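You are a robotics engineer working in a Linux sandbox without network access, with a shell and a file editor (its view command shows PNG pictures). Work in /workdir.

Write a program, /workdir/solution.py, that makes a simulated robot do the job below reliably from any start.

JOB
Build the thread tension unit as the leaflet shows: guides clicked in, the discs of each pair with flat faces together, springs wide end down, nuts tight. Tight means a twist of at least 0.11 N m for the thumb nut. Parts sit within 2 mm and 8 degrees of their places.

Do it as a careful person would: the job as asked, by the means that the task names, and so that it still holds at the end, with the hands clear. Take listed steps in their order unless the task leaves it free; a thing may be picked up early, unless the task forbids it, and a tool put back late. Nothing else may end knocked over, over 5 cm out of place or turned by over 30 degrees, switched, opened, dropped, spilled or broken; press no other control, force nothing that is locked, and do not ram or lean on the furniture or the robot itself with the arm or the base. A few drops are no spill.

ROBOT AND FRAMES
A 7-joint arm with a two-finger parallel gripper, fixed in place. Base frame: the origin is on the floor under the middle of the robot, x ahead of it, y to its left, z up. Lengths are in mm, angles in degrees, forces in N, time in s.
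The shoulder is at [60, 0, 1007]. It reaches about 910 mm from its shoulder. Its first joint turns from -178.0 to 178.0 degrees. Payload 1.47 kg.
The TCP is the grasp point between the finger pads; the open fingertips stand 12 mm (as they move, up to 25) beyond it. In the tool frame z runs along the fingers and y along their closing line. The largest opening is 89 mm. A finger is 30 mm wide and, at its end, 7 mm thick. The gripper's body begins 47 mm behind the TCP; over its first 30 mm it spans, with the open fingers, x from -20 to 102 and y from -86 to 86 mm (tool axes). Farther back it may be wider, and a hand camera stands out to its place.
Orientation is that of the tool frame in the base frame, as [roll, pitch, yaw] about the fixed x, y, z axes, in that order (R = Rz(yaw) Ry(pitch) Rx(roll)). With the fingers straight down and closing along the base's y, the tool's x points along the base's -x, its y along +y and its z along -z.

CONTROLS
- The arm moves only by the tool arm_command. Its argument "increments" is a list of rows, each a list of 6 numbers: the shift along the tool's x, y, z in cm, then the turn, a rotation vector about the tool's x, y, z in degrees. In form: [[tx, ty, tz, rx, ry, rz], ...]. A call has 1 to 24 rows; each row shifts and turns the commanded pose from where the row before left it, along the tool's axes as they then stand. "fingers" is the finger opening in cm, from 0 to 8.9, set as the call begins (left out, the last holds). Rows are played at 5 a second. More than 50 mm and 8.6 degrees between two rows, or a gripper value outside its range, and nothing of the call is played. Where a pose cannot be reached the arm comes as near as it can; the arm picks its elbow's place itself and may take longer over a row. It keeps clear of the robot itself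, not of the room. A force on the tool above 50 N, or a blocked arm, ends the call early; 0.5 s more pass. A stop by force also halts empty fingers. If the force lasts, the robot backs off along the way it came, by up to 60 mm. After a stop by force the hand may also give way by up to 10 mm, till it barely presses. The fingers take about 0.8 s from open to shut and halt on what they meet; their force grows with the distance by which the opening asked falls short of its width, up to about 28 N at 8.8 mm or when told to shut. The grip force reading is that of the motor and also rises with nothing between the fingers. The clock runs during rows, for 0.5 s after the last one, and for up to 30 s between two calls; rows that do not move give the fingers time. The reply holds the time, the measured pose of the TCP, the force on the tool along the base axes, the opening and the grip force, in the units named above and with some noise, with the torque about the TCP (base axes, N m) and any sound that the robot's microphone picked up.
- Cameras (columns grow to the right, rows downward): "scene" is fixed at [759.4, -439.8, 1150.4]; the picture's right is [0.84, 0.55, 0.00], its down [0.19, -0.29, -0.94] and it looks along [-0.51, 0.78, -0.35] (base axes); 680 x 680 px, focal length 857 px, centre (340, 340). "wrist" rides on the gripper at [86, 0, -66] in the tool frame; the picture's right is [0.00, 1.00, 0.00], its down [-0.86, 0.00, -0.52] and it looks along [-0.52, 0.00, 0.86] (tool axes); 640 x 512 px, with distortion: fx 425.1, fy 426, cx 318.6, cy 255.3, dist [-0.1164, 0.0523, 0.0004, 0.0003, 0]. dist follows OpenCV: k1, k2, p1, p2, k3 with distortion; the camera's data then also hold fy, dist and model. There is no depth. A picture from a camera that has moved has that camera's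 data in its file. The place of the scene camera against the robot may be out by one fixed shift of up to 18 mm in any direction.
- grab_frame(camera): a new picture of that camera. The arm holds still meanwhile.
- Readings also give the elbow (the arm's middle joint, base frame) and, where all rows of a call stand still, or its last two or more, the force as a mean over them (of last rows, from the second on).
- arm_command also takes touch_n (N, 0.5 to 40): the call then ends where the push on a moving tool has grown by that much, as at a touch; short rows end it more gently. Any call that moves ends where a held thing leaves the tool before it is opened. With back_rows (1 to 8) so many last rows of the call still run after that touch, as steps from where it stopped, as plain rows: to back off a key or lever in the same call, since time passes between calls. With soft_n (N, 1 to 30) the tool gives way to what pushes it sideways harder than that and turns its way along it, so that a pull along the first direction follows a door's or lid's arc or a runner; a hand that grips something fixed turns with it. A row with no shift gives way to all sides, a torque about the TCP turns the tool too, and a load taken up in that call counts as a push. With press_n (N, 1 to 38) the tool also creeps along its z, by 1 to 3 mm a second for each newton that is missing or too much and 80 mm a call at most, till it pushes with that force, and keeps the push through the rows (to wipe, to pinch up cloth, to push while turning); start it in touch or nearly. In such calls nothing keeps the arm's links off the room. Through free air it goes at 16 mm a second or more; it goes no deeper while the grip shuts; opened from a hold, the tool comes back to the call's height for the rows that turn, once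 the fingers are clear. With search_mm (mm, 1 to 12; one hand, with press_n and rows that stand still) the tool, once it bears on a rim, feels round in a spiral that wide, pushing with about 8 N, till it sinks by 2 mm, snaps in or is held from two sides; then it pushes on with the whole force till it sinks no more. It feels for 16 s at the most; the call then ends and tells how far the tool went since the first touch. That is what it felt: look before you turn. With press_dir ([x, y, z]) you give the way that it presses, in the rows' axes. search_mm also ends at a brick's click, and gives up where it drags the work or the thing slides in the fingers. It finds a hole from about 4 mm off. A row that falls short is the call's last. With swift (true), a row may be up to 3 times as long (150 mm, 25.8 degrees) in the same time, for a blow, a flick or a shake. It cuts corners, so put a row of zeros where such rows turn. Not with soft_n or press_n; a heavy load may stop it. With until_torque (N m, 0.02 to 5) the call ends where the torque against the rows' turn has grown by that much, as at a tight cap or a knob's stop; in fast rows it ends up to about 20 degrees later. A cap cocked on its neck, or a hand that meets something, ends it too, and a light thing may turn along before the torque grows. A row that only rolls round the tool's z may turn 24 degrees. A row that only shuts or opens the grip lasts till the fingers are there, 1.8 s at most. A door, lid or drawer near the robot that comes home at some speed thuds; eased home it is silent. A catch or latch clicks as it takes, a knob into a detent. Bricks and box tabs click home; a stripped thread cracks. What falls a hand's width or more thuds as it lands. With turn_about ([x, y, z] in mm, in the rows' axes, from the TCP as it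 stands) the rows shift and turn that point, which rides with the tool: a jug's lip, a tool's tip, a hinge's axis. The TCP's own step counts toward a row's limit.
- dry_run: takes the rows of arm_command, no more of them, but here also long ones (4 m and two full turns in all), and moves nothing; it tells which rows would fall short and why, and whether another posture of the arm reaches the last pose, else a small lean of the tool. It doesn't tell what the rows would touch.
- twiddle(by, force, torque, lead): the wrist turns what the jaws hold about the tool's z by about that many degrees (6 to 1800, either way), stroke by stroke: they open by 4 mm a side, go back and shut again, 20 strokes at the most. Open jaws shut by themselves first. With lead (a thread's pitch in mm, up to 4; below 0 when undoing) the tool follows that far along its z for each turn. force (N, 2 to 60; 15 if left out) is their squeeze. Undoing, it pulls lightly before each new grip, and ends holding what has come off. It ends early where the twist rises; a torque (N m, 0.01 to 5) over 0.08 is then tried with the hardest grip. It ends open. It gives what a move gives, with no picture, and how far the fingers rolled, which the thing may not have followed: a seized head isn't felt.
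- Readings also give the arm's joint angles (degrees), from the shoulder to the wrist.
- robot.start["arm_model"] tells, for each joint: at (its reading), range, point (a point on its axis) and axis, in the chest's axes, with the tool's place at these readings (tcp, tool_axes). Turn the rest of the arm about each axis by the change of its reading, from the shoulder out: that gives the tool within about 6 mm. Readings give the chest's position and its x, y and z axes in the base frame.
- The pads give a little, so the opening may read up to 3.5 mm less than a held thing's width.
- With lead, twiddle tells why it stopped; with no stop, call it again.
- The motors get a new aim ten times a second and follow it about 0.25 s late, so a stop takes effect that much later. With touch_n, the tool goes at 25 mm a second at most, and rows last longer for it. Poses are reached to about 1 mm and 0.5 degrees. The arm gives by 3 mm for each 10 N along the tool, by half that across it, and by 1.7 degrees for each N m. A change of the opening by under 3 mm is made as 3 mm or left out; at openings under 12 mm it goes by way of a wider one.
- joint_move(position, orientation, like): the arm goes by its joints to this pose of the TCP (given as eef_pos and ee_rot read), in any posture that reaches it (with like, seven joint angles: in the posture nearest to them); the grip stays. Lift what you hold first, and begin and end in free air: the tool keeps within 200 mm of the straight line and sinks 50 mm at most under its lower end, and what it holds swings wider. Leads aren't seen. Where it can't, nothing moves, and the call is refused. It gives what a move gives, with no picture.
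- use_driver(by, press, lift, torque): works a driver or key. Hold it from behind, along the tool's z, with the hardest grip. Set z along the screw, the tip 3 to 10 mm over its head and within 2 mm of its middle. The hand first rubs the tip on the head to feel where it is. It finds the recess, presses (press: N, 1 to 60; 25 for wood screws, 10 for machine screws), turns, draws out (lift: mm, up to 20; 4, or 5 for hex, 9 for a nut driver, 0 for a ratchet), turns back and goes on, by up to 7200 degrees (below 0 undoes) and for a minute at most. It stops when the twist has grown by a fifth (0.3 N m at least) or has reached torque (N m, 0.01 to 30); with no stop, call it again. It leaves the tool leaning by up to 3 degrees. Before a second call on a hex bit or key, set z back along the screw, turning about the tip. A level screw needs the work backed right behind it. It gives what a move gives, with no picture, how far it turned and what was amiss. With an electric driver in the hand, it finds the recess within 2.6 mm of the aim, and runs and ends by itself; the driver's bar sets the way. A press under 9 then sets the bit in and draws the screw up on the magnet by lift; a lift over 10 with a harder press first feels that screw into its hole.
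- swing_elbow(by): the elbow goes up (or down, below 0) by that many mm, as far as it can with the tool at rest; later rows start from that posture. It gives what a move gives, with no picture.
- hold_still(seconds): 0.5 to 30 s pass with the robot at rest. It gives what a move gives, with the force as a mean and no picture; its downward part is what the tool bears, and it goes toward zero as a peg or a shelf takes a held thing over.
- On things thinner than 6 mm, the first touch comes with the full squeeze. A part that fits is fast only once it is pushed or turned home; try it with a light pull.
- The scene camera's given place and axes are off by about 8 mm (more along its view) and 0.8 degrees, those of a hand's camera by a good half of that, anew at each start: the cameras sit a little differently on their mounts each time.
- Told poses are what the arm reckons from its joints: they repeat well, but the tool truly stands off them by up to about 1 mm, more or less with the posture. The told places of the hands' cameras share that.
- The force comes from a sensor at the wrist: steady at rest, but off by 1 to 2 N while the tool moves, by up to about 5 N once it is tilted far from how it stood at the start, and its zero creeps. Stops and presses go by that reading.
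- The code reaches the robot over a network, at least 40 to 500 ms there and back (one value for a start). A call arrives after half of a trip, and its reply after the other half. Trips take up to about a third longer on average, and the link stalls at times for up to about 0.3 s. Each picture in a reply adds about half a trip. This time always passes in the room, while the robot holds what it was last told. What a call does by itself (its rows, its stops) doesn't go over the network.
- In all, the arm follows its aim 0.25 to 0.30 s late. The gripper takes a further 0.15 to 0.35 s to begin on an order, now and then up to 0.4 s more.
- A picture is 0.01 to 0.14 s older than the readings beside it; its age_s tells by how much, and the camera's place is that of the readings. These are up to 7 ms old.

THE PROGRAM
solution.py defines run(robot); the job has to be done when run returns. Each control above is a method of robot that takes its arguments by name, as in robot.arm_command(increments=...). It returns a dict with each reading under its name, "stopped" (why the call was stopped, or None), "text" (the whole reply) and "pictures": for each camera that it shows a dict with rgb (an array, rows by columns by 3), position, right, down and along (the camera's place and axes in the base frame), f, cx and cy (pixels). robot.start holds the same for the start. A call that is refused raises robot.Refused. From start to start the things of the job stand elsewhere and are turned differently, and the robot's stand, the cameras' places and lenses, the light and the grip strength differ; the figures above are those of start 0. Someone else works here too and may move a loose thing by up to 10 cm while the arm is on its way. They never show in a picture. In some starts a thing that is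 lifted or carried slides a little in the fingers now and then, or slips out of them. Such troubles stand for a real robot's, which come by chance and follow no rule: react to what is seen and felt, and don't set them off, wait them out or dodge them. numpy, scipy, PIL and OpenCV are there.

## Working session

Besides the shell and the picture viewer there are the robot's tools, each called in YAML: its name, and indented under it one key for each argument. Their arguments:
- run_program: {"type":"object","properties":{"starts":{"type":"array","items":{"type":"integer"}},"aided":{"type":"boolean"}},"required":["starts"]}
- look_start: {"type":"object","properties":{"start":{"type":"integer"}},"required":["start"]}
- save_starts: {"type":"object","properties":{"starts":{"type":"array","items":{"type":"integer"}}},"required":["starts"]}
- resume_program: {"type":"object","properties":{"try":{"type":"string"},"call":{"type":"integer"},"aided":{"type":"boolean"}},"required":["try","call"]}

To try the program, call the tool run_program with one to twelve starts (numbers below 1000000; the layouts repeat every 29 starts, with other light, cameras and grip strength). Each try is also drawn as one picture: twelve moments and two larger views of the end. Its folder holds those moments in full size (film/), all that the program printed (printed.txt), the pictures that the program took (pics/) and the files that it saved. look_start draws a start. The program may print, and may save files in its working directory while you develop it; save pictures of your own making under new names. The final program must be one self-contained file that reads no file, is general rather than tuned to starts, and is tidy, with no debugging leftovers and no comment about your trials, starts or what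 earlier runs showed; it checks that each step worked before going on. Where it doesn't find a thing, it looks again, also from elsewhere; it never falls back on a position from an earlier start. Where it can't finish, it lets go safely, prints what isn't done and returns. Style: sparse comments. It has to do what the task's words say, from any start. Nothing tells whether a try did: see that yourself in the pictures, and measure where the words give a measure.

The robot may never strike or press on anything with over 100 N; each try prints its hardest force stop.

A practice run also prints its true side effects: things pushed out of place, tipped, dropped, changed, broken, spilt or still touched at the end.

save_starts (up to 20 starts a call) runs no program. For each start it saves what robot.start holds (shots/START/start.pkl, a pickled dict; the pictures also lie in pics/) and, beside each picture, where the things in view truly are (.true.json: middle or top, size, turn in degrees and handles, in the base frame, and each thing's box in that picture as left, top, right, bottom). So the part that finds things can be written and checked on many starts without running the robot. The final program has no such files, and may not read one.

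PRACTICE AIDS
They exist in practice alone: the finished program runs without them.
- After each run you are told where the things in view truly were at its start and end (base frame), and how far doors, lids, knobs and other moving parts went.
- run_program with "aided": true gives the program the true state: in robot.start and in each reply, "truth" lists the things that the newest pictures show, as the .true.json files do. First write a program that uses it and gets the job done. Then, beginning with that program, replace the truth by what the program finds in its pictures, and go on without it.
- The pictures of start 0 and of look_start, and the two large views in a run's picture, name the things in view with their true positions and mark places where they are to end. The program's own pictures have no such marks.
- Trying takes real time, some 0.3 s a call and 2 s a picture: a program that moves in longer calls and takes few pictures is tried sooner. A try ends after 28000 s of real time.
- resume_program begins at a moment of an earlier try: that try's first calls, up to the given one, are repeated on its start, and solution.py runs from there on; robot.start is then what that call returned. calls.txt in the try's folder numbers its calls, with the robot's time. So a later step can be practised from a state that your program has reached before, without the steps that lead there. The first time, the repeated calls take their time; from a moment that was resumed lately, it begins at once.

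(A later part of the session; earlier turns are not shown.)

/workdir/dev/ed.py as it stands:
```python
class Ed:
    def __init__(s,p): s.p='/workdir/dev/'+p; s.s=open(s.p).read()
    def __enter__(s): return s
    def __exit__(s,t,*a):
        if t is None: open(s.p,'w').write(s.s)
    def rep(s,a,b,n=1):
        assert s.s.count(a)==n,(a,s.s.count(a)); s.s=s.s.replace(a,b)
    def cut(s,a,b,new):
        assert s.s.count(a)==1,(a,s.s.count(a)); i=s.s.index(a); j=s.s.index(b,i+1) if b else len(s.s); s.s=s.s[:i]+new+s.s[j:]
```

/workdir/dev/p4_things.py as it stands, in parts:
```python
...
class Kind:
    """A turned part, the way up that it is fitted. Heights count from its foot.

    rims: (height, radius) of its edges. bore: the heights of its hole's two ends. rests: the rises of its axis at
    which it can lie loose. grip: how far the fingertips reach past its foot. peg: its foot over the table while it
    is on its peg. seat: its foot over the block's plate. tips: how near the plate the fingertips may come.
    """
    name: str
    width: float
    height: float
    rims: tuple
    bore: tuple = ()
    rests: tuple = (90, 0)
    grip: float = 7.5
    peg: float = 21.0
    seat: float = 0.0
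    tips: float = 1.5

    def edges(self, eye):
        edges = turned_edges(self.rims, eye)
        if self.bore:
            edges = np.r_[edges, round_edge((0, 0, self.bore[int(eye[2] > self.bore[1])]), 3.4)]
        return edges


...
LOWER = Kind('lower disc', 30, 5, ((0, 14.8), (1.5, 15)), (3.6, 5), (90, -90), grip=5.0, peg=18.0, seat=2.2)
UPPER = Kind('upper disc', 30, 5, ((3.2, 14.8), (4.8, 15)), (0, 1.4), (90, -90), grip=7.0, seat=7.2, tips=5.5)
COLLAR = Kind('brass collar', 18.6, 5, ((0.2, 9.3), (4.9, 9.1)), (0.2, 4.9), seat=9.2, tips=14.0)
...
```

```bash
cd /workdir && cat dev/p5_bench.py
```

```text
# ---------------------------------------------------------------- finding things

SWEEPS = (((-36, 0, 36), 450.0), ((-45, -15, 15, 45), 370.0))


def apart(a, b):
    return float(np.hypot(a[0] - b[0], a[1] - b[1]))


class Bench:
    """What stands on and round the bench, and the looking that finds it. 'sighted' holds places of loose guides."""

    def __init__(self, robot):
        self.robot = robot
        self.arm = Arm(robot, self.obstacles)
        wrist = robot.start['pictures']['wrist']
        self.mount = Mount(self.arm.R.T @ (wrist['position'] - self.arm.p), self.arm.R.T @ camera_axes(wrist))
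        self.azimuth = self.mat = self.block = None
        self.scenery, self.leaflet, self.boards, self.sighted = [], [], [], []

    def fixtures(self):
        return self.boards + [self.block] if self.block else []

    def boxes(self):
        return self.leaflet + [box for thing in self.fixtures() for box in thing.boxes()]

    def obstacles(self):
        robot = upright_box(self.arm.chain.shoulder, 0, 150, 150, 1100)
        guides = [upright_box(place, 0, 26, 26, TABLE + 15) for place in self.sighted]
        return [robot] + self.scenery + self.boxes() + guides

    def hidden(self, point, hand):
        """Whether something stands between a part at this point and the camera on the hand."""
        ray = point + unit(hand.p + hand.R @ self.mount.p - point) * np.arange(16, 90, 4)[:, None]
        return box_distance(ray, self.boxes()).min() < 7

    def look(self):
        picture = self.robot.grab_frame(camera='wrist')['pictures']['wrist']
        return View(picture, self.arm.p, self.arm.R, self.mount, self.arm.opening)

    def look_at(self, point, distance=170.0, side=0.0, opening=89, slant=False):
        """A picture of a point, from about this far, this much round from the robot's side, from above or aslant."""
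        goals, tilts = [], (0, -10, 8) if slant else (25, 40, 5)
        for farther, turn, tilt in product((0, 60, 140), (0, 45, -45, 90, -90, 135, -135, 180), tilts):
            yaw = self.arm.azimuth(point) + side + turn
            offset = self.mount.p + self.mount.R @ [0, -0.05, 1] * (distance + farther)
            goals.append(Hand(point - hand_axes(yaw, tilt) @ offset, yaw, tilt, opening))
        self.arm.travel(sorted(goals, key=lambda goal: self.hidden(point, goal)), clearance=15)
        return self.look()

    def survey(self, turns, reach):
        views = []
        for yaw in self.azimuth + np.array(turns):
            with suppress(NoWay):
                self.arm.travel([Hand(self.arm.chain.shoulder + r * heading(yaw) + 83 * UP, yaw, 35, 89)
                                 for r in (reach, reach - 40, reach - 80)])
                views.append(self.look())
        return views

    def face_the_mat(self):
        for _ in range(3):
            picture = self.robot.grab_frame(camera='scene')['pictures']['scene']
            view = View(picture, np.array(picture['position']), camera_axes(picture), Mount(np.zeros(3), np.eye(3)))
            plan = Plan(np.zeros(2), 900, 6.0)
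            tone, seen = plan.lay([view], TABLE)
            green = (greenness(tone) > 0.5) & seen
            if green.sum() > 200:
                self.azimuth = self.arm.azimuth(plan.points[green].mean(0))
                far = self.arm.chain.shoulder + 1050 * heading(self.azimuth)
                self.scenery = [upright_box(far, self.azimuth, 1000, 2000, 1040)]
                self.arm.straighten()
                return
            self.arm.straighten()
        raise Trouble('the mat is not in sight')

    def map_out(self, views):
        """Finds the furniture and the boards in pictures of the whole bench, and gives the block as they show it."""
        shoulder = self.arm.chain.shoulder
        plan = Plan(shoulder + 450 * heading(self.azimuth), 600, 3.0)
        tone, seen = plan.lay(views, TABLE, 30)
        self.mat = find_mat(plan, tone, seen, shoulder)
        self.leaflet = find_leaflet(plan, tone, seen, self.mat)
        self.scenery = find_surroundings(plan, tone, seen, self.mat)
        allowed = plan.near([self.mat], 10) & ~plan.near(self.leaflet[:2], 20)
        first = Board.find(plan, views, allowed)
        self.boards = [first, Board.find(plan, views, allowed & ~plan.near(first.boxes(), 40))]
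        return Block.find(plan, views, allowed)

    def calibrate(self, overview):
        """Finds how the wrist camera truly sits, from pictures of the block taken all round it."""
        block, told, views = self.block, self.mount, [overview]
        azimuth = self.arm.azimuth(block.middle)
        for along, turn, tilt, z in ((0, 0, 10, 930), (50, -30, 20, 875), (-50, -75, 0, 870), (50, -160, 0, 870),
                                     (-30, -20, -25, 885), (50, 75, 0, 870), (-50, 150, 0, 870), (0, 100, 25, 875)):
            with suppress(NoWay):
                self.arm.travel([Hand(block.at(along, 0, z + higher), azimuth + turn * share, tilt * share, 89)
                                 for higher in (0, 40) for share in (1, 0.8, 0.6)], clearance=15)
                views.append(self.look())
        if len(views) < 5:
            raise Trouble('there is no room to look at the block')

        def stage(x):
            for view in views:
                view.mount = told.changed(x[3:])

        guesses = [[*block.x[:2], block.yaw + turn + more] + [0] * 7 for turn in (0, 180) for more in (-1.5, 0, 1.5)]
        fit = fit_outline(views, block.edges, lambda x, view: block.pose([*x[:3], 0]), guesses, 50,
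                          [20, 20, 5, 5, 5, 5, 0.3, 0.3, 0.3, 0.1], stage)
        if fit.support < 0.6:
            raise Trouble('the block does not look as it should')
        block.x[:3], self.mount = fit.x[:3], told.changed(fit.x[3:])

    def locate(self, fixture, opening=89):
        """Takes a good look at a fixture, which may be a hand's width from where it was thought to be."""
        plan = Plan(fixture.x, 260, 2.5)
        for side in (0, 60, -60):
            with suppress(Trouble):
                view = self.look_at(fixture.middle, 270, side, opening)
                found = fixture.find(plan, [view], np.linalg.norm(plan.points - plan.centre, axis=2) < 125)
                fixture.x[:3] = *found.x[:2], found.yaw + 180 * (abs(wrap(found.yaw - fixture.yaw)) > 90)
                if fixture.read(view) if isinstance(fixture, Board) and not fixture.parts else fixture.refit(view):
                    return
        raise Trouble(f'the {fixture.NAME} does not look as it should')

    def get_bearings(self):
        self.face_the_mat()
        for sweeps in (SWEEPS[:1], SWEEPS[::-1], SWEEPS):
            views = [view for sweep in sweeps for view in self.survey(*sweep)]
            try:
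                self.block = self.map_out(views)
                self.calibrate(min(views, key=lambda view: apart(view.eye, self.block.x)))
                for view in views:
                    view.mount = self.mount
                self.map_out(views)
                for board in self.boards:
                    self.locate(board)
                self.sighted = self.candidates(GUIDE, views, self.mat.centre, 480, 0.15)[:3]
                return
            except Trouble as trouble:
                reason = trouble
        raise reason

    def candidates(self, kind, views, centre, half, least=0.06):
        """Places on the mat, the boards and the block where a loose part of this kind seems to lie, likeliest first."""
        plan, found = Plan(centre, half, 2.0), []
        nearest = min(self.fixtures(), key=lambda thing: apart(thing.x, centre))
        floors = [(plan.near([self.mat], 25), TABLE + nearest.x[3] / 2)]
        floors += [(plan.near(thing.boxes()[:1], 1), thing.middle[2]) for thing in self.fixtures()]
        for cells, z in floors:
            tone, seen = plan.lay(views, z + min(kind.height, 14) / 2, 8, self.boxes())
            if (cells & seen).any():
                contrast = np.linalg.norm((tone - np.median(tone[cells & seen], 0)) * [0.5, 1, 1], axis=2)
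                image = likeness(kind, tone) * ramp(contrast, 0.05, 0.2) * seen
                image *= ramp(tone[..., 0], 0, 0.6) if kind is GUIDE else 1
                found += [(worth, place + z * UP)
                          for worth, place in spots(plan, image, max(kind.width, 17), cells & seen, least)]
        return [place for _, place in sorted(found, key=lambda spot: -spot[0])]

    @staticmethod
    def recognise(kind, views, place):
        """The loose part on the floor at about this place, or None."""
        part, found = Loose(kind, place[2]), []
        for rise in kind.rests:
            lying = abs(rise) < 90
            guesses = [[*place[:2], yaw, rise] for yaw in range(0, 360, 15 if lying else 360)]
            spread = [20, 20, 20, 3] if lying else [20, 20, 0.01, 0.01]
            fit = fit_outline(views, kind.edges, part.pose, guesses, 24, spread)
            shown = fit.count / len(views) / len(kind.edges(UP * 200))
            if fit.support > 0.5 and shown > 0.6 and colour_share(kind, views[0], *part.pose(fit.x)) > 0.4:
                coils = sum(coil_match(view, *part.pose(fit.x)) for view in views)
                found.append((coils if kind is SPRING else fit.support ** 3 * fit.count, replace(part, x=fit.x)))
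        return max(found, key=lambda pair: pair[0])[1] if found else None

    def note_guides(self, view, part):
        """Keeps track of the guides that lie round the one that is to be taken."""
        others = self.candidates(GUIDE, [view], part.x, 90, 0.15)
        self.sighted = [place for place in self.sighted if all(apart(place, other) > 20 for other in others)]
        self.sighted = [place for place in self.sighted + others if apart(place, part.x) > 13]

    def search_near(self, kind, hint, side, tried):
        slant = kind is not GUIDE
        view = self.look_at(np.r_[hint[:2], TABLE + 7], side=side, slant=slant)
        self.sighted = [place for place in self.sighted if apart(place, hint) > 30]
        for place in sorted(self.candidates(kind, [view], hint, 130)[:4], key=lambda place: apart(place, hint)):
            if any(apart(place, other) < 12 for other in tried):
                continue
            tried.append(place)
            if apart(place, hint) > 45 or self.hidden(place + 7 * UP, view):
                view = self.look_at(place + 7 * UP, side=side, slant=slant)
            part = self.recognise(kind, [view], place)
            if part and kind is GUIDE:
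                self.note_guides(view, part)
            elif part:
                other_side = hand_angles(view.R)[0] - self.arm.azimuth(place) + 90
                views = [view, self.look_at(part.centre, side=other_side, slant=True)]
                part = self.recognise(kind, views, np.r_[part.x[:2], place[2]])
            if part:
                return part
        return None

    def seek(self, kind, hints):
        """Finds a loose part: near the hints first, then all over the bench."""
        for sweep, side in ((None, 0), (SWEEPS[1], 0), (SWEEPS[0], 60)):
            if sweep:
                hints = self.candidates(kind, self.survey(*sweep), self.mat.centre, 480)[:4]
            tried = []
            for hint in hints:
                with suppress(NoWay):
                    part = self.search_near(kind, hint, side, tried)
                    if part:
                        return part
        raise Missing(f'a {kind.name} is not to be found')

    def free_places(self):
        """Places on the mat with room round them and at a handy distance, the best first."""
        cells = Plan(self.mat.centre, 380, 20.0).points.reshape(-1, 3)
        cells = cells[(np.abs((cells - self.mat.centre) @ self.mat.axes)[:, :2] < self.mat.half[:2] - 50).all(1)]
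        reach = np.linalg.norm((cells - self.arm.chain.shoulder)[:, :2], axis=1)
        worth = np.minimum(box_distance(cells + (TABLE + 10) * UP, self.obstacles()), 80) - 0.15 * np.abs(reach - 500)
        places = []
        for cell in cells[np.argsort(-worth)[:150]]:
            if all(apart(cell, place) > 35 for place in places):
                places.append(cell)
        return places
```

```bash
cd /workdir && cat dev/p6_job.py; cat dev/mk.sh dev/dbg.py
```

```text
# ---------------------------------------------------------------- the job

PROBES = ((0, 0), (2.5, 0), (-2.5, 0), (0, 2), (0, -2), (5, 0), (-5, 0))


class Job:
    """The part for the present step is 'held', or 'placed', or lies loose near the 'hints', or is still on its peg."""

    def __init__(self, robot):
        self.robot = robot
        self.bench = Bench(robot)
        self.arm = self.bench.arm
        self.steps = list(product((GUIDE, *STACK), (1, -1)))
        self.held, self.placed, self.hints = None, False, []

    def come_over(self, goals, lift):
        """Takes the hand over the best of these poses: one with room round it, and with the least turn of the wrist."""
        arm, boxes = self.arm, self.bench.obstacles()

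        def cost(goal):
            return abs(wrap(goal.yaw - arm.azimuth(goal.p))) / 60 - min(arm.room(goal, boxes), 12)

        goals = sorted(goals, key=cost)
        return goals[arm.travel(goals, lift)]

    def check_place(self, fixture, view):
        if not fixture.refit(view):
            self.bench.locate(fixture, None if self.held else 89)
            raise Trouble(f'the {fixture.NAME} was not where it had been')

    def grip(self, kind, width, middle, axis):
        """Shuts the fingers on a part whose pose is known."""
        arm = self.arm
        if abs(arm.fingers(0) - width) > 3:
            arm.fingers(width + 8)
            raise Trouble(f'the fingers missed the {kind.name}')
        self.held = Held(kind, (middle - arm.p) @ arm.R * [1, 0, 1], axis @ arm.R)

    def let_go(self):
        self.arm.fingers(max(self.arm.opening, self.held.kind.width) + 9)
        self.held = None

    @property
    def has_slipped(self):
        return self.held is not None and self.arm.opening < 1.5

    def take_from_peg(self, kind, board, peg):
        arm = self.arm

        def place():
            return board.foot(peg, kind) + (fingertip(kind.width) - kind.grip) * UP

        board.parts[peg] = None
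        try:
            self.come_over([Hand(place(), board.yaw + turn, 0, kind.width + 10) for turn in range(0, 360, 30)], 36)
        finally:
            board.parts[peg] = kind
        self.check_place(board, self.bench.look())
        arm.move(place() + (kind.height + kind.grip + 3) * UP, rest=2)
        board.parts[peg], self.hints = None, [place()]
        if arm.feel(place(), 5, step=3) and arm.p[2] > place()[2] + 3:
            raise Trouble(f'the fingers cannot get down to the {kind.name}')
        self.grip(kind, kind.width, board.foot(peg, kind) + kind.height / 2 * UP, -arm.R[:, 2])
        arm.move(arm.aim + 12 * UP, step=4)
        arm.move(arm.aim + 28 * UP)

    def reach_for(self, part, ways):
        return ways[self.arm.travel([pinch.hand(part) for pinch in ways], 30, 5 if part.kind is GUIDE else 3)]

    def take_loose(self, kind):
        arm = self.arm
        part = self.bench.seek(kind, self.hints or self.bench.sighted[:2])
        self.hints = [part.centre]
        if abs(part.x[3]) < 8:
            part.x[3] = 0
        direct, others = pinches(part, arm.azimuth(part.centre))
        try:
            pinch = self.reach_for(part, direct)
        except NoWay:
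            pinch = self.reach_for(part, others)
        if not self.bench.hidden(part.centre, arm.hand):
            fit = fit_outline([self.bench.look()], kind.edges, part.pose, [part.x], 14, [3, 3, 3, 0.01])
            if fit.support < 0.45:
                raise Trouble(f'the {kind.name} is no longer where it was')
            part.x = fit.x
        hand = pinch.hand(part)
        arm.move(hand.p + 7 * UP, hand.R, rest=2)
        if arm.feel(hand.p - (0 if pinch.gap else 2) * UP, 4) and arm.p[2] > hand.p[2] + 2:
            raise Trouble(f'the fingers cannot get down to the {kind.name}')
        self.grip(kind, pinch.width, part.centre, part.pose(part.x)[1][:, 2])
        self.held.ready = pinch in direct
        arm.move(arm.aim + 35 * UP)

    def fetch(self, kind):
        """Takes a part from a peg, unless one is astray; that one may have fallen onto a peg again."""
        pegs = [(board, peg) for board in self.bench.boards for peg in board.parts]
        for (board, peg), hint in product(pegs, [] if kind is GUIDE else self.hints):
            foot = board.foot(peg, kind)
            bare_and_near = not board.parts[peg] and apart(foot, hint) < 15
            if bare_and_near and sits(kind, self.bench.look_at(foot, slant=True), foot):
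                return self.take_from_peg(kind, board, peg)
        for board, peg in pegs:
            if board.parts[peg] is kind and not self.hints:
                return self.take_from_peg(kind, board, peg)
        return self.take_loose(kind)

    def ways_to_lay(self):
        """The held part and the hand at free places: a guide with its head to the robot, others most upright."""
        arm, held = self.arm, self.held

        def cost(tilt):
            rise = held.over((0, 0), 0, tilt)[0].x[3]
            return abs(rise - (0 if held.kind is GUIDE else 90)) + abs(tilt) / 10

        def handy(part):
            lying = (replace(part, x=np.array([*part.x[:2], part.x[2] + off, 0])) for off in (-10, 10))
            return all(arm.can_reach(BY_THE_HEAD[0].hand(guide), 30, 15) for guide in lying)

        tilts = sorted(range(-35, 56, 5), key=cost)[:3]
        places = [place for place in self.bench.free_places() if apart(place, arm.p) > 30]
        for tilt, place, turn in product(tilts, places, (0, 35, -35, 65, -65, 90, -90)):
            part, hand = held.over(place, arm.azimuth(place) + 180 + turn - held.over((0, 0), 0, tilt)[0].x[2], tilt)
            if arm.can_reach(hand, 30, 10) and (held.kind is not GUIDE or handy(part)):
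                yield part, hand

    def lay_out(self):
        """Puts the held part down, to take it anew."""
        arm, ways = self.arm, list(islice(self.ways_to_lay(), 6))
        part, hand = ways[arm.travel([hand for _, hand in ways], lift=30, rest=0)]
        self.hints = [part.centre]
        arm.move(hand.p + 8 * UP, rest=1)
        arm.feel(hand.p, 3)
        self.let_go()
        arm.move(arm.aim + 35 * UP)

    def lower_onto(self, hand, enough, force):
        """Feels the held part into its hole or onto its post, from the hand's pose at which the two first meet."""
        arm, R = self.arm, hand.R
        for x, y in PROBES:
            spot = hand.p + turned([0, 0, hand.yaw]) @ [x, y, 0]
            arm.move(spot + 2.5 * UP, R, rest=3)
            if apart(arm.p, spot) > 0.5:
                arm.move(spot + 6 * UP)
                arm.move(spot + 2.5 * UP, rest=3)
            for radius in (0, 0.9, 1.6):
                if radius:
                    centre = np.r_[spot[:2], arm.p[2] - 1.4]
                    arm.send([(centre + radius * heading(angle), R) for angle in range(0, 451, 45)] + [(centre, R)], 1)
                    if arm.p[2] > centre[2] + 0.7:
                        continue
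                arm.feel(spot - (enough + 1.2) * UP, force, step=0.8)
                if hand.p[2] - arm.p[2] > enough:
                    return
            arm.move(np.r_[arm.aim[:2], max(arm.p[2], hand.p[2]) + 4])
        self.held.ready = False
        raise Trouble(f'the {self.held.kind.name} does not go on')

    def line_up(self, foot, yaws, lift):
        """Brings the held part upright over its place, has a last look at both, and gives the hand's yaw."""
        goals = [self.held.upright(foot, yaw) for yaw in yaws]
        goals = [goal for goal in goals if self.arm.room(replace(goal, opening=self.held.kind.width + 9)) > 5]
        yaw = self.come_over(goals, lift).yaw
        if self.has_slipped:
            raise Trouble('the part has slipped out')
        view = self.bench.look()
        self.check_place(self.bench.block, view)
        if self.held.measure(view):
            raise Trouble('the part has slid in the fingers')
        return yaw

    def set_in_hole(self, side):
        arm, block = self.arm, self.bench.block
        yaw = self.line_up(block.hole(side, PLATE + 2), range(0, 360, 15), 28)
        self.lower_onto(self.held.upright(block.hole(side), yaw), 1.6, 4)
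        self.let_go()
        self.placed = True
        arm.move(arm.aim + 35 * UP)

    def set_on_post(self, side):
        arm, block, held, kind = self.arm, self.bench.block, self.held, self.held.kind

        def lowest():
            return PLATE + max(kind.seat + 2, kind.tips + held.overhang(held.tilt) - kind.height / 2)

        def spares_neighbours(yaw):
            neighbours = [box for box in block.boxes()[1:] if apart(box.centre, block.post(side)) > 1]
            hand = replace(held.upright(block.post(side, lowest()), yaw), opening=kind.width + 9)
            return arm.room(hand, neighbours) > 10

        yaws = filter(spares_neighbours, block.yaw + np.arange(0, 360, 15))
        yaw = self.line_up(block.post(side, lowest() + 10), yaws, POST_TOP + 14 - lowest())
        self.lower_onto(held.upright(block.post(side), yaw), {LOWER: 7, NUT: 3}.get(kind, 4), 5.5)
        bottom = held.upright(block.post(side, THREAD if kind is NUT else lowest()), yaw).p[2]
        for _ in range(3):
            if not arm.feel(np.r_[arm.aim[:2], bottom], 6, step=2.5) or arm.p[2] < bottom + 3:
                break
            arm.send([], rest=3)
        self.let_go()
        self.placed = True
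        arm.move(np.r_[arm.aim[:2], POST_TOP + 45], rest=2)

    def touch_top(self, top, opening):
        """Feels with the fingertips how much higher than this point a part stands; None if there is none."""
        arm, yaw = self.arm, self.bench.block.yaw
        there = top + fingertip(opening) * UP
        self.come_over([Hand(there + 12 * UP, yaw + turn, 0, opening) for turn in range(0, 360, 30)], 24)
        return arm.p[2] - there[2] if arm.feel(there - 2.5 * UP, 4) else None

    def click(self, side):
        """Presses a guide home; False if there is none in the hole."""
        arm, block = self.arm, self.bench.block
        top = block.hole(side, PLATE + GUIDE.seat + GUIDE.height)
        pressed_before = side in block.guides
        block.guides.add(side)
        before = self.touch_top(top, 0)
        if before is None or before > 6:
            block.guides.remove(side)
            return False
        for force in (15, 26, 38):
            if 'snap' in arm.sounds:
                break
            arm.send([], rest=6, press_n=force)
        arm.move(np.r_[arm.p[:2], top[2] + fingertip(0) + 6], rest=2)
        arm.feel(arm.aim - 9 * UP, 4)
        after = arm.p[2] - top[2] - fingertip(0)
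        arm.move(arm.aim + 30 * UP)
        if after > (2.5 if 'snap' in arm.sounds or after < before - 0.8 or pressed_before else 0.7):
            raise Trouble('a guide does not click in')
        if len(block.guides) == 2:
            self.bench.sighted = []
        return True

    def screw(self, side):
        """Turns the nut that rests on the post till it is tight, in short strokes where there is little room.

        False if there is no nut.
        """
        arm = self.arm
        there = self.bench.block.post(side, THREAD + 2 + fingertip(NUT.width))
        hands = {yaw: Hand(there, yaw, 0, NUT.width + 10) for yaw in range(0, 360, 15)}
        free = {yaw for yaw, hand in hands.items() if arm.room(hand.raised(-6)) > 3}
        start = self.come_over([hands[yaw] for yaw in free if all((yaw + turn) % 360 in free
                                                                  for turn in range(-75, 46, 15))], 20)
        arm.feel(there, 5, step=3)
        if abs(arm.fingers(0) - NUT.width) > 3:
            arm.fingers(start.opening)
            return False
        stroke = 1800 if len(free) == len(hands) else 60
        for _ in range(9000 // stroke):
            arm.take(self.robot.twiddle(by=stroke, force=15, torque=0.16, lead=2.0), anew=True)
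            if 'torque' in str(arm.reply['stopped']):
                arm.move(np.r_[arm.aim[:2], POST_TOP + 45], rest=2)
                return True
            if stroke < 360:
                arm.move(np.r_[there[:2], arm.p[2]], start.R)
        raise Trouble('a nut does not get tight')

    def see_home(self, kind, side):
        """Checks a part on its post by eye, and else by pushing it down; False if it is not there."""
        block = self.bench.block
        if not sits(kind, self.bench.look(), block.post(side, PLATE + kind.seat)):
            high = self.touch_top(block.post(side, PLATE + kind.seat + kind.height), 9)
            self.arm.move(np.r_[self.arm.aim[:2], POST_TOP + 45])
            if high is None or high < -1.8:
                return False
            if high > 2.5:
                raise Trouble(f'a {kind.name} does not go down its post')
        block.stacks[side].append(kind)
        return True

    def finish(self, kind, side):
        if kind is GUIDE:
            return self.click(side)
        return (kind is not NUT or self.screw(side)) and self.see_home(kind, side)

    def get_clear(self):
        with suppress(Trouble):
            self.arm.send([], rest=3)
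            if self.arm.p[2] < 900:
                self.arm.move(self.arm.aim + 30 * UP, step=15, rest=2)

    def fit(self, kind, side):
        """Fetches a part, sets it on and sees it home, taking the work up again wherever it went wrong."""
        self.hints, self.placed, self.arm.sounds = [], kind is GUIDE and side in self.bench.block.guides, ''
        reason = f'the {kind.name} does not stay in its place'
        for _ in range(12):
            try:
                if not (self.placed or self.held):
                    self.fetch(kind)
                if self.held and not self.held.ready:
                    self.lay_out()
                    continue
                if self.held:
                    (self.set_in_hole if kind is GUIDE else self.set_on_post)(side)
                if self.finish(kind, side):
                    return
                self.hints, self.placed = [self.arm.p], False
            except Missing:
                raise
            except Trouble as trouble:
                reason = trouble
            self.get_clear()
            if self.has_slipped:
                self.held, self.hints = None, [self.arm.p]
                self.placed = kind is not GUIDE and apart(self.arm.p, self.bench.block.post(side)) < 12
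        raise Trouble(reason)

    def build(self):
        self.bench.get_bearings()
        while self.steps:
            self.fit(*self.steps[0])
            self.steps.pop(0)
            if 'pop' in self.arm.sounds:
                for side in sorted(self.bench.block.guides):
                    self.fit(GUIDE, side)

    def withdraw(self):
        """Puts down what is still held and takes the hand clear."""
        arm = self.arm
        self.get_clear()
        if self.held and not self.has_slipped:
            with suppress(Trouble):
                self.lay_out()
        with suppress(Trouble):
            if self.held and not self.has_slipped:
                arm.feel(np.r_[arm.aim[:2], TABLE], 3)
                self.let_go()
                self.get_clear()
            arm.travel([arm.hand.raised(z - arm.aim[2]) for z in (960, 930, 900) if z > arm.aim[2]])


def run(robot):
    job = Job(robot)
    try:
        job.build()
    except (Trouble, robot.Refused) as trouble:
        print(f'Stopped: {trouble}.')
        print('Not done:', ', '.join(kind.name for kind, _ in job.steps))
    with suppress(robot.Refused):
        job.withdraw()
cd /workdir; cat dev/p[0-9]_*.py "$@" > solution.py; python -m pyflakes solution.py 2>/dev/null | head; python -c "import ast;ast.parse(open('solution.py').read())"


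import pickle as _pk, sys as _sys, time as _time, traceback as _tb
_LOG = []; _OUT = open('trace.txt', 'w'); _S = {}
np.set_printoptions(precision=2, suppress=True, linewidth=200)
def _say(*a): print(*a, file=_OUT, flush=True)
def _who(n=3): return "<".join(_sys._getframe(k).f_code.co_name for k in (n - 1, n))
class _Robot:
    def __init__(s, r): s._r = r; s.n = 0; s.start = r.start; s.Refused = r.Refused
    def __getattr__(s, k):
        f = getattr(s._r, k)
        def call(**kw):
            try: r = f(**kw)
            except s.Refused as e: _say('  REFUSED', k, str(e)[:200]); raise
            s.n += 1; s.last = r
            if k == 'grab_frame': return r
            if k == 'dry_run':
                if any(c.isdigit() for c in r['text']): _say('  dry', r['text'][:150])
                return r
            if k == 'joint_move': _say(f'  #{s.n} joint_move', np.round(r['joint angles']))
            special = {q: v for q, v in kw.items() if q in ('touch_n', 'press_n', 'search_mm', 'soft_n', 'by', 'until_torque')}
            extra = {q: v for q, v in r.items() if q not in ('pictures', 'truth', 'text', 'eef_pos', 'ee_rot', 'contact_force', 'ft_torque', 'gripper_width', 'gripper_force', 'joint angles', 'elbow', 'chest position', 'chest axes', 'stopped', 'mean force', 'clock', 'stops so far') and not q.startswith(('joints allow', 'stopped in'))}
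            h = _S.get('job') and _S['job'].held
            if h and 'fingers' not in kw and abs(r['gripper_width'] - _S.get('w', 0)) > 1.2: extra['NOTE width was'] = _S.get('w')
            _S['w'] = r['gripper_width']
            if k == 'twiddle': extra['J7'] = r['joint angles'][6]
            if special or r['stopped'] or extra or 'mean force' in r and 'fingers' not in kw and not np.any(np.abs(kw['increments']) > 1e-9) and len(kw['increments']) > 1:
                st = r['stopped'] or ''
                _say(f'  #{s.n} {k[:3]}', special, r['eef_pos'], 'F', r.get('mean force', r['contact_force']), 'w', r['gripper_width'], 'TOUCH' if 'as much as was asked' in st else st, extra or '', *(['J7', r['joint angles'][6]] if _who(5).endswith('screw') else []))
            return r
        return call
_look = Bench.look
def _look2(self):
    v = _look(self); r = self.robot.last; p = r['pictures']['wrist']; tag = _who(3).replace('_look2<', '') + '<' + _sys._getframe(2).f_code.co_name; h = _S['job'].held
    _LOG.append(dict(name=tag, call=self.robot.n, pic={k: q for k, q in p.items() if k != 'rgb'}, p=v.p, R=v.R, q=self.arm.q, opening=v.opening, truth=r.get('truth'), clock=self.arm.reply['clock'], mount=(self.mount.p, self.mount.R, self.mount.zoom),
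                     block=None if self.block is None else (self.block.x.copy(), set(self.block.guides), {k: [q.name for q in s] for k, s in self.block.stacks.items()}),
                     boards=[(b.x.copy(), {k: q and q.name for k, q in b.parts.items()}) for b in self.boards], held=h and (h.kind.name, h.middle, h.axis), sighted=list(self.sighted)))
    _pk.dump(_LOG, open('log.pkl', 'wb'))
    _say(f'#{self.robot.n} pic{len(_LOG) - 1} {tag}', v.p, np.round(hand_angles(v.R)), 'w', v.opening, 't', round(self.arm.reply['clock']), 'q', np.round(self.arm.q[[2, 4, 6]]))
    return v
Bench.look = _look2
_fit = fit_outline
def fit_outline(*a, **k):
    f = _fit(*a, **k); _say('   fit', _sys._getframe(1).f_code.co_name, f.x, round(f.support, 2), f.count); return f
_sits = sits
def sits(*a):
    r = _sits(*a)
    if not r: _say('   NOTE does not sit', round(colour_share(a[0], a[1], a[2], np.eye(3)), 2))
    return r
def _tinit(self, *a):
    Exception.__init__(self, *a); _say('  TROUBLE', _sys._getframe(1).f_code.co_name, *a)
Trouble.__init__ = _tinit
def _wrap(cls, name):
    f = getattr(cls, name)
    def g(self, *a, **k):
        if name == 'fit': _S['job'] = self; _say('==', name, [getattr(q, 'name', q) for q in a], 'call', self.robot.n)
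        if name == 'build': _S['job'] = self
        if name in ('lay_out', 'locate', 'survey'): _say('   NOTE' if name == 'lay_out' else '  ', name)
        r = f(self, *a, **k)
        if name == 'grip': _say('   held', self.held.kind.name, self.held.middle, round(self.held.tilt, 1), self.arm.opening)
        elif name == 'lower_onto': _say('   lowered', a[0].p, round(a[0].p[2] - self.arm.p[2], 1))
        elif name == 'touch_top': _say('   top', r and round(r, 1))
        return r
    setattr(cls, name, g)
for _n in ('fit', 'build', 'grip', 'lower_onto', 'lay_out', 'touch_top'): _wrap(Job, _n)
for _n in ('locate', 'survey'): _wrap(Bench, _n)
_run = run
def run(robot):
    try: _run(_Robot(robot))
    except Exception: _say(_tb.format_exc()); raise
```

```bash
cd /workdir && python - <<'EOF'
import sys; sys.path.insert(0,'dev')
from ed import Ed
with Ed('p4_things.py') as e:
    e.rep("    tips: float = 1.5\n", "    tips: float = 4.5\n")
    e.rep("grip=7.0, seat=7.2, tips=5.5)", "grip=7.0, seat=7.2, tips=6.5)")
EOF
sh dev/mk.sh dev/dbg.py; grep -n "tips" dev/p4_things.py | head -4; cat dev/an.py dev/an2.py
```

```text
10:    which it can lie loose. grip: how far the fingertips reach past its foot. peg: its foot over the table while it
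11:    is on its peg. seat: its foot over the block's plate. tips: how near the plate the fingertips may come.
22:    tips: float = 4.5
35:UPPER = Kind('upper disc', 30, 5, ((3.2, 14.8), (4.8, 15)), (0, 1.4), (90, -90), grip=7.0, seat=7.2, tips=6.5)
import sys,re,pickle,glob; sys.path.insert(0,'/workdir/dev')
from load import *
for d in sorted(glob.glob(f'/workdir/runs/{sys.argv[1]}*')):
    print('#####',d.split('/')[-1]); step=''; pic=''; out=[]; touches=0; n=0
    for l in open(d+'/trace.txt'):
        l=re.sub(r' +',' ',l.rstrip()).replace('[ ','[').replace(' ]',']').strip()
        if l.startswith('=='): step=re.sub(r"[\[\]',]|fit |call ",'',l[3:]); touches=0; continue
        m=re.match(r'#\d+ (pic\d+)',l)
        if m: pic=m[1]; touches=0; continue
        m=re.match(r'fit (\w+) \[(.*)\] ([\d.]+) (\d+)',l); say=None
        if m:
            x=np.array(m[2].split(),float); s=float(m[3])
            if m[1]=='measure' and (abs(x[0])>1.9 or abs(x[1])>5 or s<0.45): say=l
            if m[1] in('refit','calibrate','take_loose','recognise') and s<0.58: say=l
            if m[1]=='refit' and abs(x[3])>2: say=l
        elif 'lowered' in l:
            if touches>1: say=f'probes {touches+1}'
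            touches=0
        elif ("'touch_n': 5.5" in l or "'touch_n': 4}" in l and 'guide' in step) and 'TOUCH' in l: touches+=1
        elif 'TROUBLE reach_for' in l: pass
        elif 'TROUBLE' in l or 'Error' in l or 'limit' in l or 'left' in l or 'heard' in l and 'snap' not in l or 'NOTE' in l or 'REFUSED' in l or l=='survey' and step: say=l[:200]
        if say and n<int((sys.argv[2:] or [14])[0]): print(' ',step,'|',pic,say); n+=1
import sys,re,glob
for d in sorted(glob.glob(f'/workdir/runs/{sys.argv[1]}*')):
    print('#####',d.split('/')[-1]); line=''; pic=''
    for l in open(d+'/trace.txt'):
        l=l.strip()
        if l.startswith('=='): print(line); line=re.sub(r"[\[\]',]|fit |call ",'',l[3:])+':'; continue
        m=re.match(r'#\d+ pic(\d+) (\S+)',l)
        if m: pic=m[1]; continue
        if 'dropping' in l: line+=f" DROP{l.split('[')[0].split()[-1]}@{pic}"
        elif 'TROUBLE' in l and 'forced' not in l: line+=' !'+l.split()[1].replace('travel','tr')+pic+('' if 'travel' in l else '('+' '.join(l.split()[-3:])+')')
        elif l=='survey': line+=' S'
        elif 'lay_out' in l: line+=' LAY'
        elif l.startswith('held'): line+=f" held{pic}/{float(l.split(']')[1].split()[0]):.0f}"
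        elif l.startswith('lowered'): line+=' on'
        elif 'does not sit' in l: line+=' nosit'
        elif l.startswith('top'): line+=' '+l.replace(' ','')
        elif 'GAVE UP' in l: line+=' GAVEUP'
        elif 'Error' in l: line+=' '+l
    print(line)
```

run_program:
  starts: [67,68,70,71,72,74]

```text
start 67: the program ran to its end; ended at 965 s after 430 calls; force stops 0; side effects: none; picture: runs/030_start67/film.png
truly, at the start (base frame, mm): tension block middle [354.0, -122.0, 780.0], turned 159.0 degrees; felt washer middle [436.0, 97.0, 763.0], turned 82.0 degrees; tension disc middle [369.0, 52.0, 760.0], turned 82.0 degrees; tension disc middle [385.0, 160.0, 763.0], turned 82.0 degrees; brass collar middle [428.0, 43.0, 763.0], turned 82.0 degrees; cone spring middle [361.0, -3.0, 768.0], turned 82.0 degrees; stop washer middle [444.0, 152.0, 763.0], turned 82.0 degrees; felt washer middle [316.0, -337.0, 763.0], turned 98.0 degrees; tension disc middle [367.0, -274.0, 760.0], turned 98.0 degrees; tension disc middle [383.0, -383.0, 763.0], turned 98.0 degrees; brass collar middle [307.0, -283.0, 763.0], turned 98.0 degrees; cone spring middle [324.0, -391.0, 768.0], turned 98.0 degrees; stop washer middle [332.0, -446.0, 763.0], turned 98.0 degrees; thumb nut middle [377.0, 106.0, 768.0], turned 82.0 degrees; thread guide middle [285.0, 53.0, 747.0], turned 120.0 degrees; thumb nut middle [375.0, -328.0, 768.0], turned 98.0 degrees
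truly, at the end (base frame, mm): tension block middle [354.0, -122.0, 780.0], turned 159.0 degrees; tension disc middle [324.0, -113.0, 780.0], turned 39.0 degrees; tension disc middle [325.0, -113.0, 785.0], turned 39.0 degrees; brass collar middle [325.0, -113.0, 787.0], turned 101.0 degrees; cone spring middle [325.0, -113.0, 797.0], turned 69.0 degrees; stop washer middle [324.0, -113.0, 806.0], turned 42.0 degrees; tension disc middle [383.0, -135.0, 780.0], turned 132.0 degrees; tension disc middle [383.0, -135.0, 785.0], turned 132.0 degrees; brass collar middle [382.0, -135.0, 787.0], turned 133.0 degrees; cone spring middle [382.0, -135.0, 797.0], turned 143.0 degrees; stop washer middle [382.0, -135.0, 806.0], turned 134.0 degrees; thumb nut middle [325.0, -113.0, 815.0], turned 36.0 degrees; thread guide middle [417.0, -149.0, 781.0], turned -60.0 degrees; thumb nut middle [382.0, -135.0, 815.0], turned 107.0 degrees; thread guide middle [290.0, -100.0, 781.0], turned -90.0 degrees; tension unit leaflet middle [578.0, -80.0, 885.0], turned -85.0 degrees

start 68: the program ran to its end; ended at 921 s after 424 calls; force stops 0; side effects: none; picture: runs/030_start68/film.png
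truly, at the start (base frame, mm): tension block middle [550.0, 86.0, 780.0], turned -138.0 degrees; felt washer middle [628.0, 346.0, 763.0], turned 94.0 degrees; tension disc middle [572.0, 287.0, 760.0], turned 94.0 degrees; tension disc middle [565.0, 397.0, 763.0], turned 94.0 degrees; brass collar middle [632.0, 291.0, 763.0], turned 94.0 degrees; cone spring middle [576.0, 232.0, 768.0], turned 94.0 degrees; stop washer middle [625.0, 401.0, 763.0], turned 94.0 degrees; felt washer middle [510.0, -146.0, 763.0], turned 80.0 degrees; tension disc middle [578.0, -102.0, 760.0], turned 80.0 degrees; tension disc middle [559.0, -210.0, 763.0], turned 80.0 degrees; brass collar middle [519.0, -91.0, 763.0], turned 80.0 degrees; cone spring middle [500.0, -200.0, 768.0], turned 80.0 degrees; stop washer middle [490.0, -254.0, 763.0], turned 80.0 degrees; thumb nut middle [569.0, 342.0, 768.0], turned 94.0 degrees; thread guide middle [494.0, 299.0, 747.0], turned 26.0 degrees; thumb nut middle [569.0, -156.0, 768.0], turned 80.0 degrees
truly, at the end (base frame, mm): tension block middle [550.0, 86.0, 780.0], turned -139.0 degrees; tension disc middle [528.0, 64.0, 780.0], turned 86.0 degrees; tension disc middle [528.0, 64.0, 785.0], turned 86.0 degrees; brass collar middle [528.0, 63.0, 787.0], turned 103.0 degrees; cone spring middle [529.0, 64.0, 797.0], turned 105.0 degrees; stop washer middle [528.0, 63.0, 806.0], turned 75.0 degrees; tension disc middle [575.0, 105.0, 780.0], turned 116.0 degrees; tension disc middle [575.0, 105.0, 785.0], turned 116.0 degrees; brass collar middle [575.0, 105.0, 787.0], turned 113.0 degrees; cone spring middle [575.0, 105.0, 797.0], turned 140.0 degrees; thumb nut middle [528.0, 64.0, 815.0], turned 104.0 degrees; thread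 guide middle [501.0, 39.0, 781.0], turned 118.0 degrees; thumb nut middle [575.0, 105.0, 815.0], turned 127.0 degrees; thread guide middle [603.0, 129.0, 781.0], turned 72.0 degrees; tension unit leaflet middle [790.0, 182.0, 885.0], turned -98.0 degrees; peg board middle [600.0, 317.0, 754.0], turned -86.0 degrees

start 70: the program ran to its end; ended at 993 s after 486 calls; force stops 0; side effects: none; picture: runs/030_start70/film.png
truly, at the start (base frame, mm): tension block middle [386.0, 392.0, 780.0], turned -53.0 degrees; felt washer middle [152.0, 571.0, 763.0], turned 124.0 degrees; tension disc middle [133.0, 492.0, 760.0], turned 124.0 degrees; tension disc middle [72.0, 583.0, 763.0], turned 124.0 degrees; brass collar middle [183.0, 525.0, 763.0], turned 124.0 degrees; cone spring middle [164.0, 446.0, 768.0], turned 124.0 degrees; stop washer middle [122.0, 617.0, 763.0], turned 124.0 degrees; felt washer middle [444.0, 158.0, 763.0], turned 142.0 degrees; tension disc middle [437.0, 239.0, 760.0], turned 142.0 degrees; tension disc middle [524.0, 171.0, 763.0], turned 142.0 degrees; brass collar middle [400.0, 191.0, 763.0], turned 142.0 degrees; cone spring middle [487.0, 124.0, 768.0], turned 142.0 degrees; stop washer middle [531.0, 90.0, 763.0], turned 142.0 degrees; thumb nut middle [103.0, 537.0, 768.0], turned 124.0 degrees; thread guide middle [236.0, 679.0, 747.0], turned -66.0 degrees; thumb nut middle [481.0, 205.0, 768.0], turned 142.0 degrees
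truly, at the end (base frame, mm): tension block middle [387.0, 392.0, 780.0], turned -53.0 degrees; tension disc middle [407.0, 368.0, 780.0], turned 142.0 degrees; tension disc middle [407.0, 368.0, 785.0], turned 172.0 degrees; brass collar middle [406.0, 368.0, 787.0], turned 114.0 degrees; cone spring middle [406.0, 368.0, 797.0], turned 111.0 degrees; stop washer middle [407.0, 368.0, 806.0], turned 62.0 degrees; tension disc middle [370.0, 418.0, 780.0], turned -125.0 degrees; tension disc middle [370.0, 418.0, 785.0], turned -132.0 degrees; brass collar middle [370.0, 418.0, 787.0], turned 155.0 degrees; cone spring middle [369.0, 417.0, 797.0], turned 142.0 degrees; stop washer middle [370.0, 417.0, 806.0], turned 152.0 degrees; thumb nut middle [407.0, 368.0, 815.0], turned 59.0 degrees; thread guide middle [429.0, 339.0, 781.0], turned -31.0 degrees; thumb nut middle [370.0, 418.0, 815.0], turned 155.0 degrees; thread guide middle [347.0, 447.0, 781.0], turned 44.0 degrees; tension unit leaflet middle [466.0, 550.0, 885.0], turned -49.0 degrees

start 71: the program ran to its end; ended at 499 s after 321 calls; force stops 0; side effects: none; picture: runs/030_start71/film.png
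truly, at the start (base frame, mm): tension block middle [393.0, 32.0, 780.0], turned -14.0 degrees; felt washer middle [405.0, 340.0, 763.0], turned 71.0 degrees; tension disc middle [330.0, 307.0, 760.0], turned 71.0 degrees; tension disc middle [366.0, 412.0, 763.0], turned 71.0 degrees; brass collar middle [387.0, 288.0, 763.0], turned 71.0 degrees; cone spring middle [312.0, 255.0, 768.0], turned 71.0 degrees; stop washer middle [423.0, 392.0, 763.0], turned 71.0 degrees; felt washer middle [295.0, -149.0, 763.0], turned 108.0 degrees; tension disc middle [335.0, -78.0, 760.0], turned 108.0 degrees; tension disc middle [369.0, -183.0, 763.0], turned 108.0 degrees; brass collar middle [278.0, -96.0, 763.0], turned 108.0 degrees; cone spring middle [311.0, -201.0, 768.0], turned 108.0 degrees; stop washer middle [328.0, -254.0, 763.0], turned 108.0 degrees; thumb nut middle [348.0, 360.0, 768.0], turned 71.0 degrees; thread guide middle [515.0, 104.0, 747.0], turned 51.0 degrees; thumb nut middle [352.0, -131.0, 768.0], turned 108.0 degrees
truly, at the end (base frame, mm): tension block middle [393.0, 32.0, 780.0], turned -14.0 degrees; tension disc middle [423.0, 26.0, 780.0], turned 31.0 degrees; tension disc middle [423.0, 26.0, 785.0], turned 61.0 degrees; brass collar middle [423.0, 26.0, 787.0], turned 9.0 degrees; cone spring middle [312.0, 255.0, 768.0], turned 71.0 degrees; stop washer middle [423.0, 392.0, 763.0], turned 71.0 degrees; tension disc middle [363.0, 41.0, 780.0], turned 122.0 degrees; tension disc middle [363.0, 41.0, 785.0], turned 153.0 degrees; brass collar middle [278.0, -96.0, 763.0], turned 108.0 degrees; cone spring middle [311.0, -201.0, 768.0], turned 108.0 degrees; stop washer middle [328.0, -254.0, 763.0], turned 108.0 degrees; thumb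 nut middle [348.0, 360.0, 768.0], turned 71.0 degrees; thread guide middle [459.0, 17.0, 781.0], turned 119.0 degrees; thumb nut middle [352.0, -131.0, 768.0], turned 108.0 degrees; thread guide middle [327.0, 50.0, 781.0], turned 45.0 degrees; tension unit leaflet middle [619.0, 54.0, 885.0], turned -89.0 degrees
Stopped: there is no clear way for the arm.
Not done: brass collar, cone spring, cone spring, stop washer, stop washer, thumb nut, thumb nut

start 72: the program ran to its end; ended at 903 s after 425 calls; force stops 0; side effects: none; picture: runs/030_start72/film.png
truly, at the start (base frame, mm): tension block middle [502.0, -146.0, 780.0], turned 127.0 degrees; felt washer middle [479.0, 144.0, 763.0], turned 103.0 degrees; tension disc middle [433.0, 77.0, 760.0], turned 103.0 degrees; tension disc middle [408.0, 184.0, 763.0], turned 103.0 degrees; brass collar middle [491.0, 90.0, 763.0], turned 103.0 degrees; cone spring middle [445.0, 23.0, 768.0], turned 103.0 degrees; stop washer middle [466.0, 198.0, 763.0], turned 103.0 degrees; felt washer middle [432.0, -350.0, 763.0], turned 75.0 degrees; tension disc middle [504.0, -312.0, 760.0], turned 75.0 degrees; tension disc middle [476.0, -418.0, 763.0], turned 75.0 degrees; brass collar middle [446.0, -297.0, 763.0], turned 75.0 degrees; cone spring middle [418.0, -403.0, 768.0], turned 75.0 degrees; stop washer middle [404.0, -456.0, 763.0], turned 75.0 degrees; thumb nut middle [420.0, 131.0, 768.0], turned 103.0 degrees; thread guide middle [624.0, 212.0, 747.0], turned -153.0 degrees; thumb nut middle [490.0, -365.0, 768.0], turned 75.0 degrees
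truly, at the end (base frame, mm): tension block middle [501.0, -147.0, 780.0], turned 127.0 degrees; tension disc middle [481.0, -123.0, 780.0], turned 67.0 degrees; tension disc middle [481.0, -123.0, 785.0], turned 67.0 degrees; brass collar middle [481.0, -123.0, 787.0], turned 39.0 degrees; cone spring middle [481.0, -122.0, 797.0], turned 37.0 degrees; stop washer middle [481.0, -123.0, 806.0], turned 79.0 degrees; tension disc middle [519.0, -173.0, 780.0], turned 82.0 degrees; tension disc middle [518.0, -172.0, 785.0], turned 82.0 degrees; brass collar middle [518.0, -172.0, 787.0], turned 52.0 degrees; cone spring middle [519.0, -172.0, 797.0], turned 53.0 degrees; thumb nut middle [481.0, -123.0, 815.0], turned 77.0 degrees; thread guide middle [541.0, -202.0, 781.0], turned -60.0 degrees; thumb nut middle [519.0, -172.0, 815.0], turned 61.0 degrees; thread guide middle [459.0, -94.0, 781.0], turned -121.0 degrees; tension unit leaflet middle [694.0, -120.0, 885.0], turned -92.0 degrees; peg board middle [454.0, -384.0, 754.0], turned -105.0 degrees

start 74: the program ran to its end; ended at 927 s after 419 calls; force stops 0; side effects: none; picture: runs/030_start74/film.png
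truly, at the start (base frame, mm): tension block middle [436.0, 414.0, 780.0], turned -98.0 degrees; felt washer middle [214.0, 627.0, 763.0], turned 126.0 degrees; tension disc middle [198.0, 548.0, 760.0], turned 126.0 degrees; tension disc middle [133.0, 637.0, 763.0], turned 126.0 degrees; brass collar middle [246.0, 583.0, 763.0], turned 126.0 degrees; cone spring middle [230.0, 503.0, 768.0], turned 126.0 degrees; stop washer middle [182.0, 672.0, 763.0], turned 126.0 degrees; felt washer middle [541.0, 242.0, 763.0], turned 132.0 degrees; tension disc middle [549.0, 323.0, 760.0], turned 132.0 degrees; tension disc middle [623.0, 241.0, 763.0], turned 132.0 degrees; brass collar middle [504.0, 283.0, 763.0], turned 132.0 degrees; cone spring middle [578.0, 201.0, 768.0], turned 132.0 degrees; stop washer middle [615.0, 160.0, 763.0], turned 132.0 degrees; thumb nut middle [165.0, 592.0, 768.0], turned 126.0 degrees; thread guide middle [267.0, 735.0, 747.0], turned 62.0 degrees; thumb nut middle [586.0, 282.0, 768.0], turned 132.0 degrees
truly, at the end (base frame, mm): tension block middle [436.0, 414.0, 780.0], turned -98.0 degrees; tension disc middle [433.0, 383.0, 780.0], turned 127.0 degrees; tension disc middle [434.0, 382.0, 785.0], turned 127.0 degrees; brass collar middle [433.0, 383.0, 787.0], turned 146.0 degrees; cone spring middle [433.0, 383.0, 797.0], turned 150.0 degrees; stop washer middle [433.0, 383.0, 806.0], turned 106.0 degrees; tension disc middle [442.0, 444.0, 780.0], turned 157.0 degrees; tension disc middle [442.0, 444.0, 785.0], turned -172.0 degrees; brass collar middle [442.0, 444.0, 787.0], turned 172.0 degrees; cone spring middle [442.0, 444.0, 797.0], turned -167.0 degrees; stop washer middle [442.0, 444.0, 806.0], turned 165.0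 degrees; thumb nut middle [434.0, 383.0, 815.0], turned 137.0 degrees; thread guide middle [447.0, 481.0, 781.0], turned 141.0 degrees; thumb nut middle [442.0, 444.0, 815.0], turned 121.0 degrees; thread guide middle [428.0, 346.0, 781.0], turned 9.0 degrees; tension unit leaflet middle [571.0, 565.0, 885.0], turned -38.0 degrees
```

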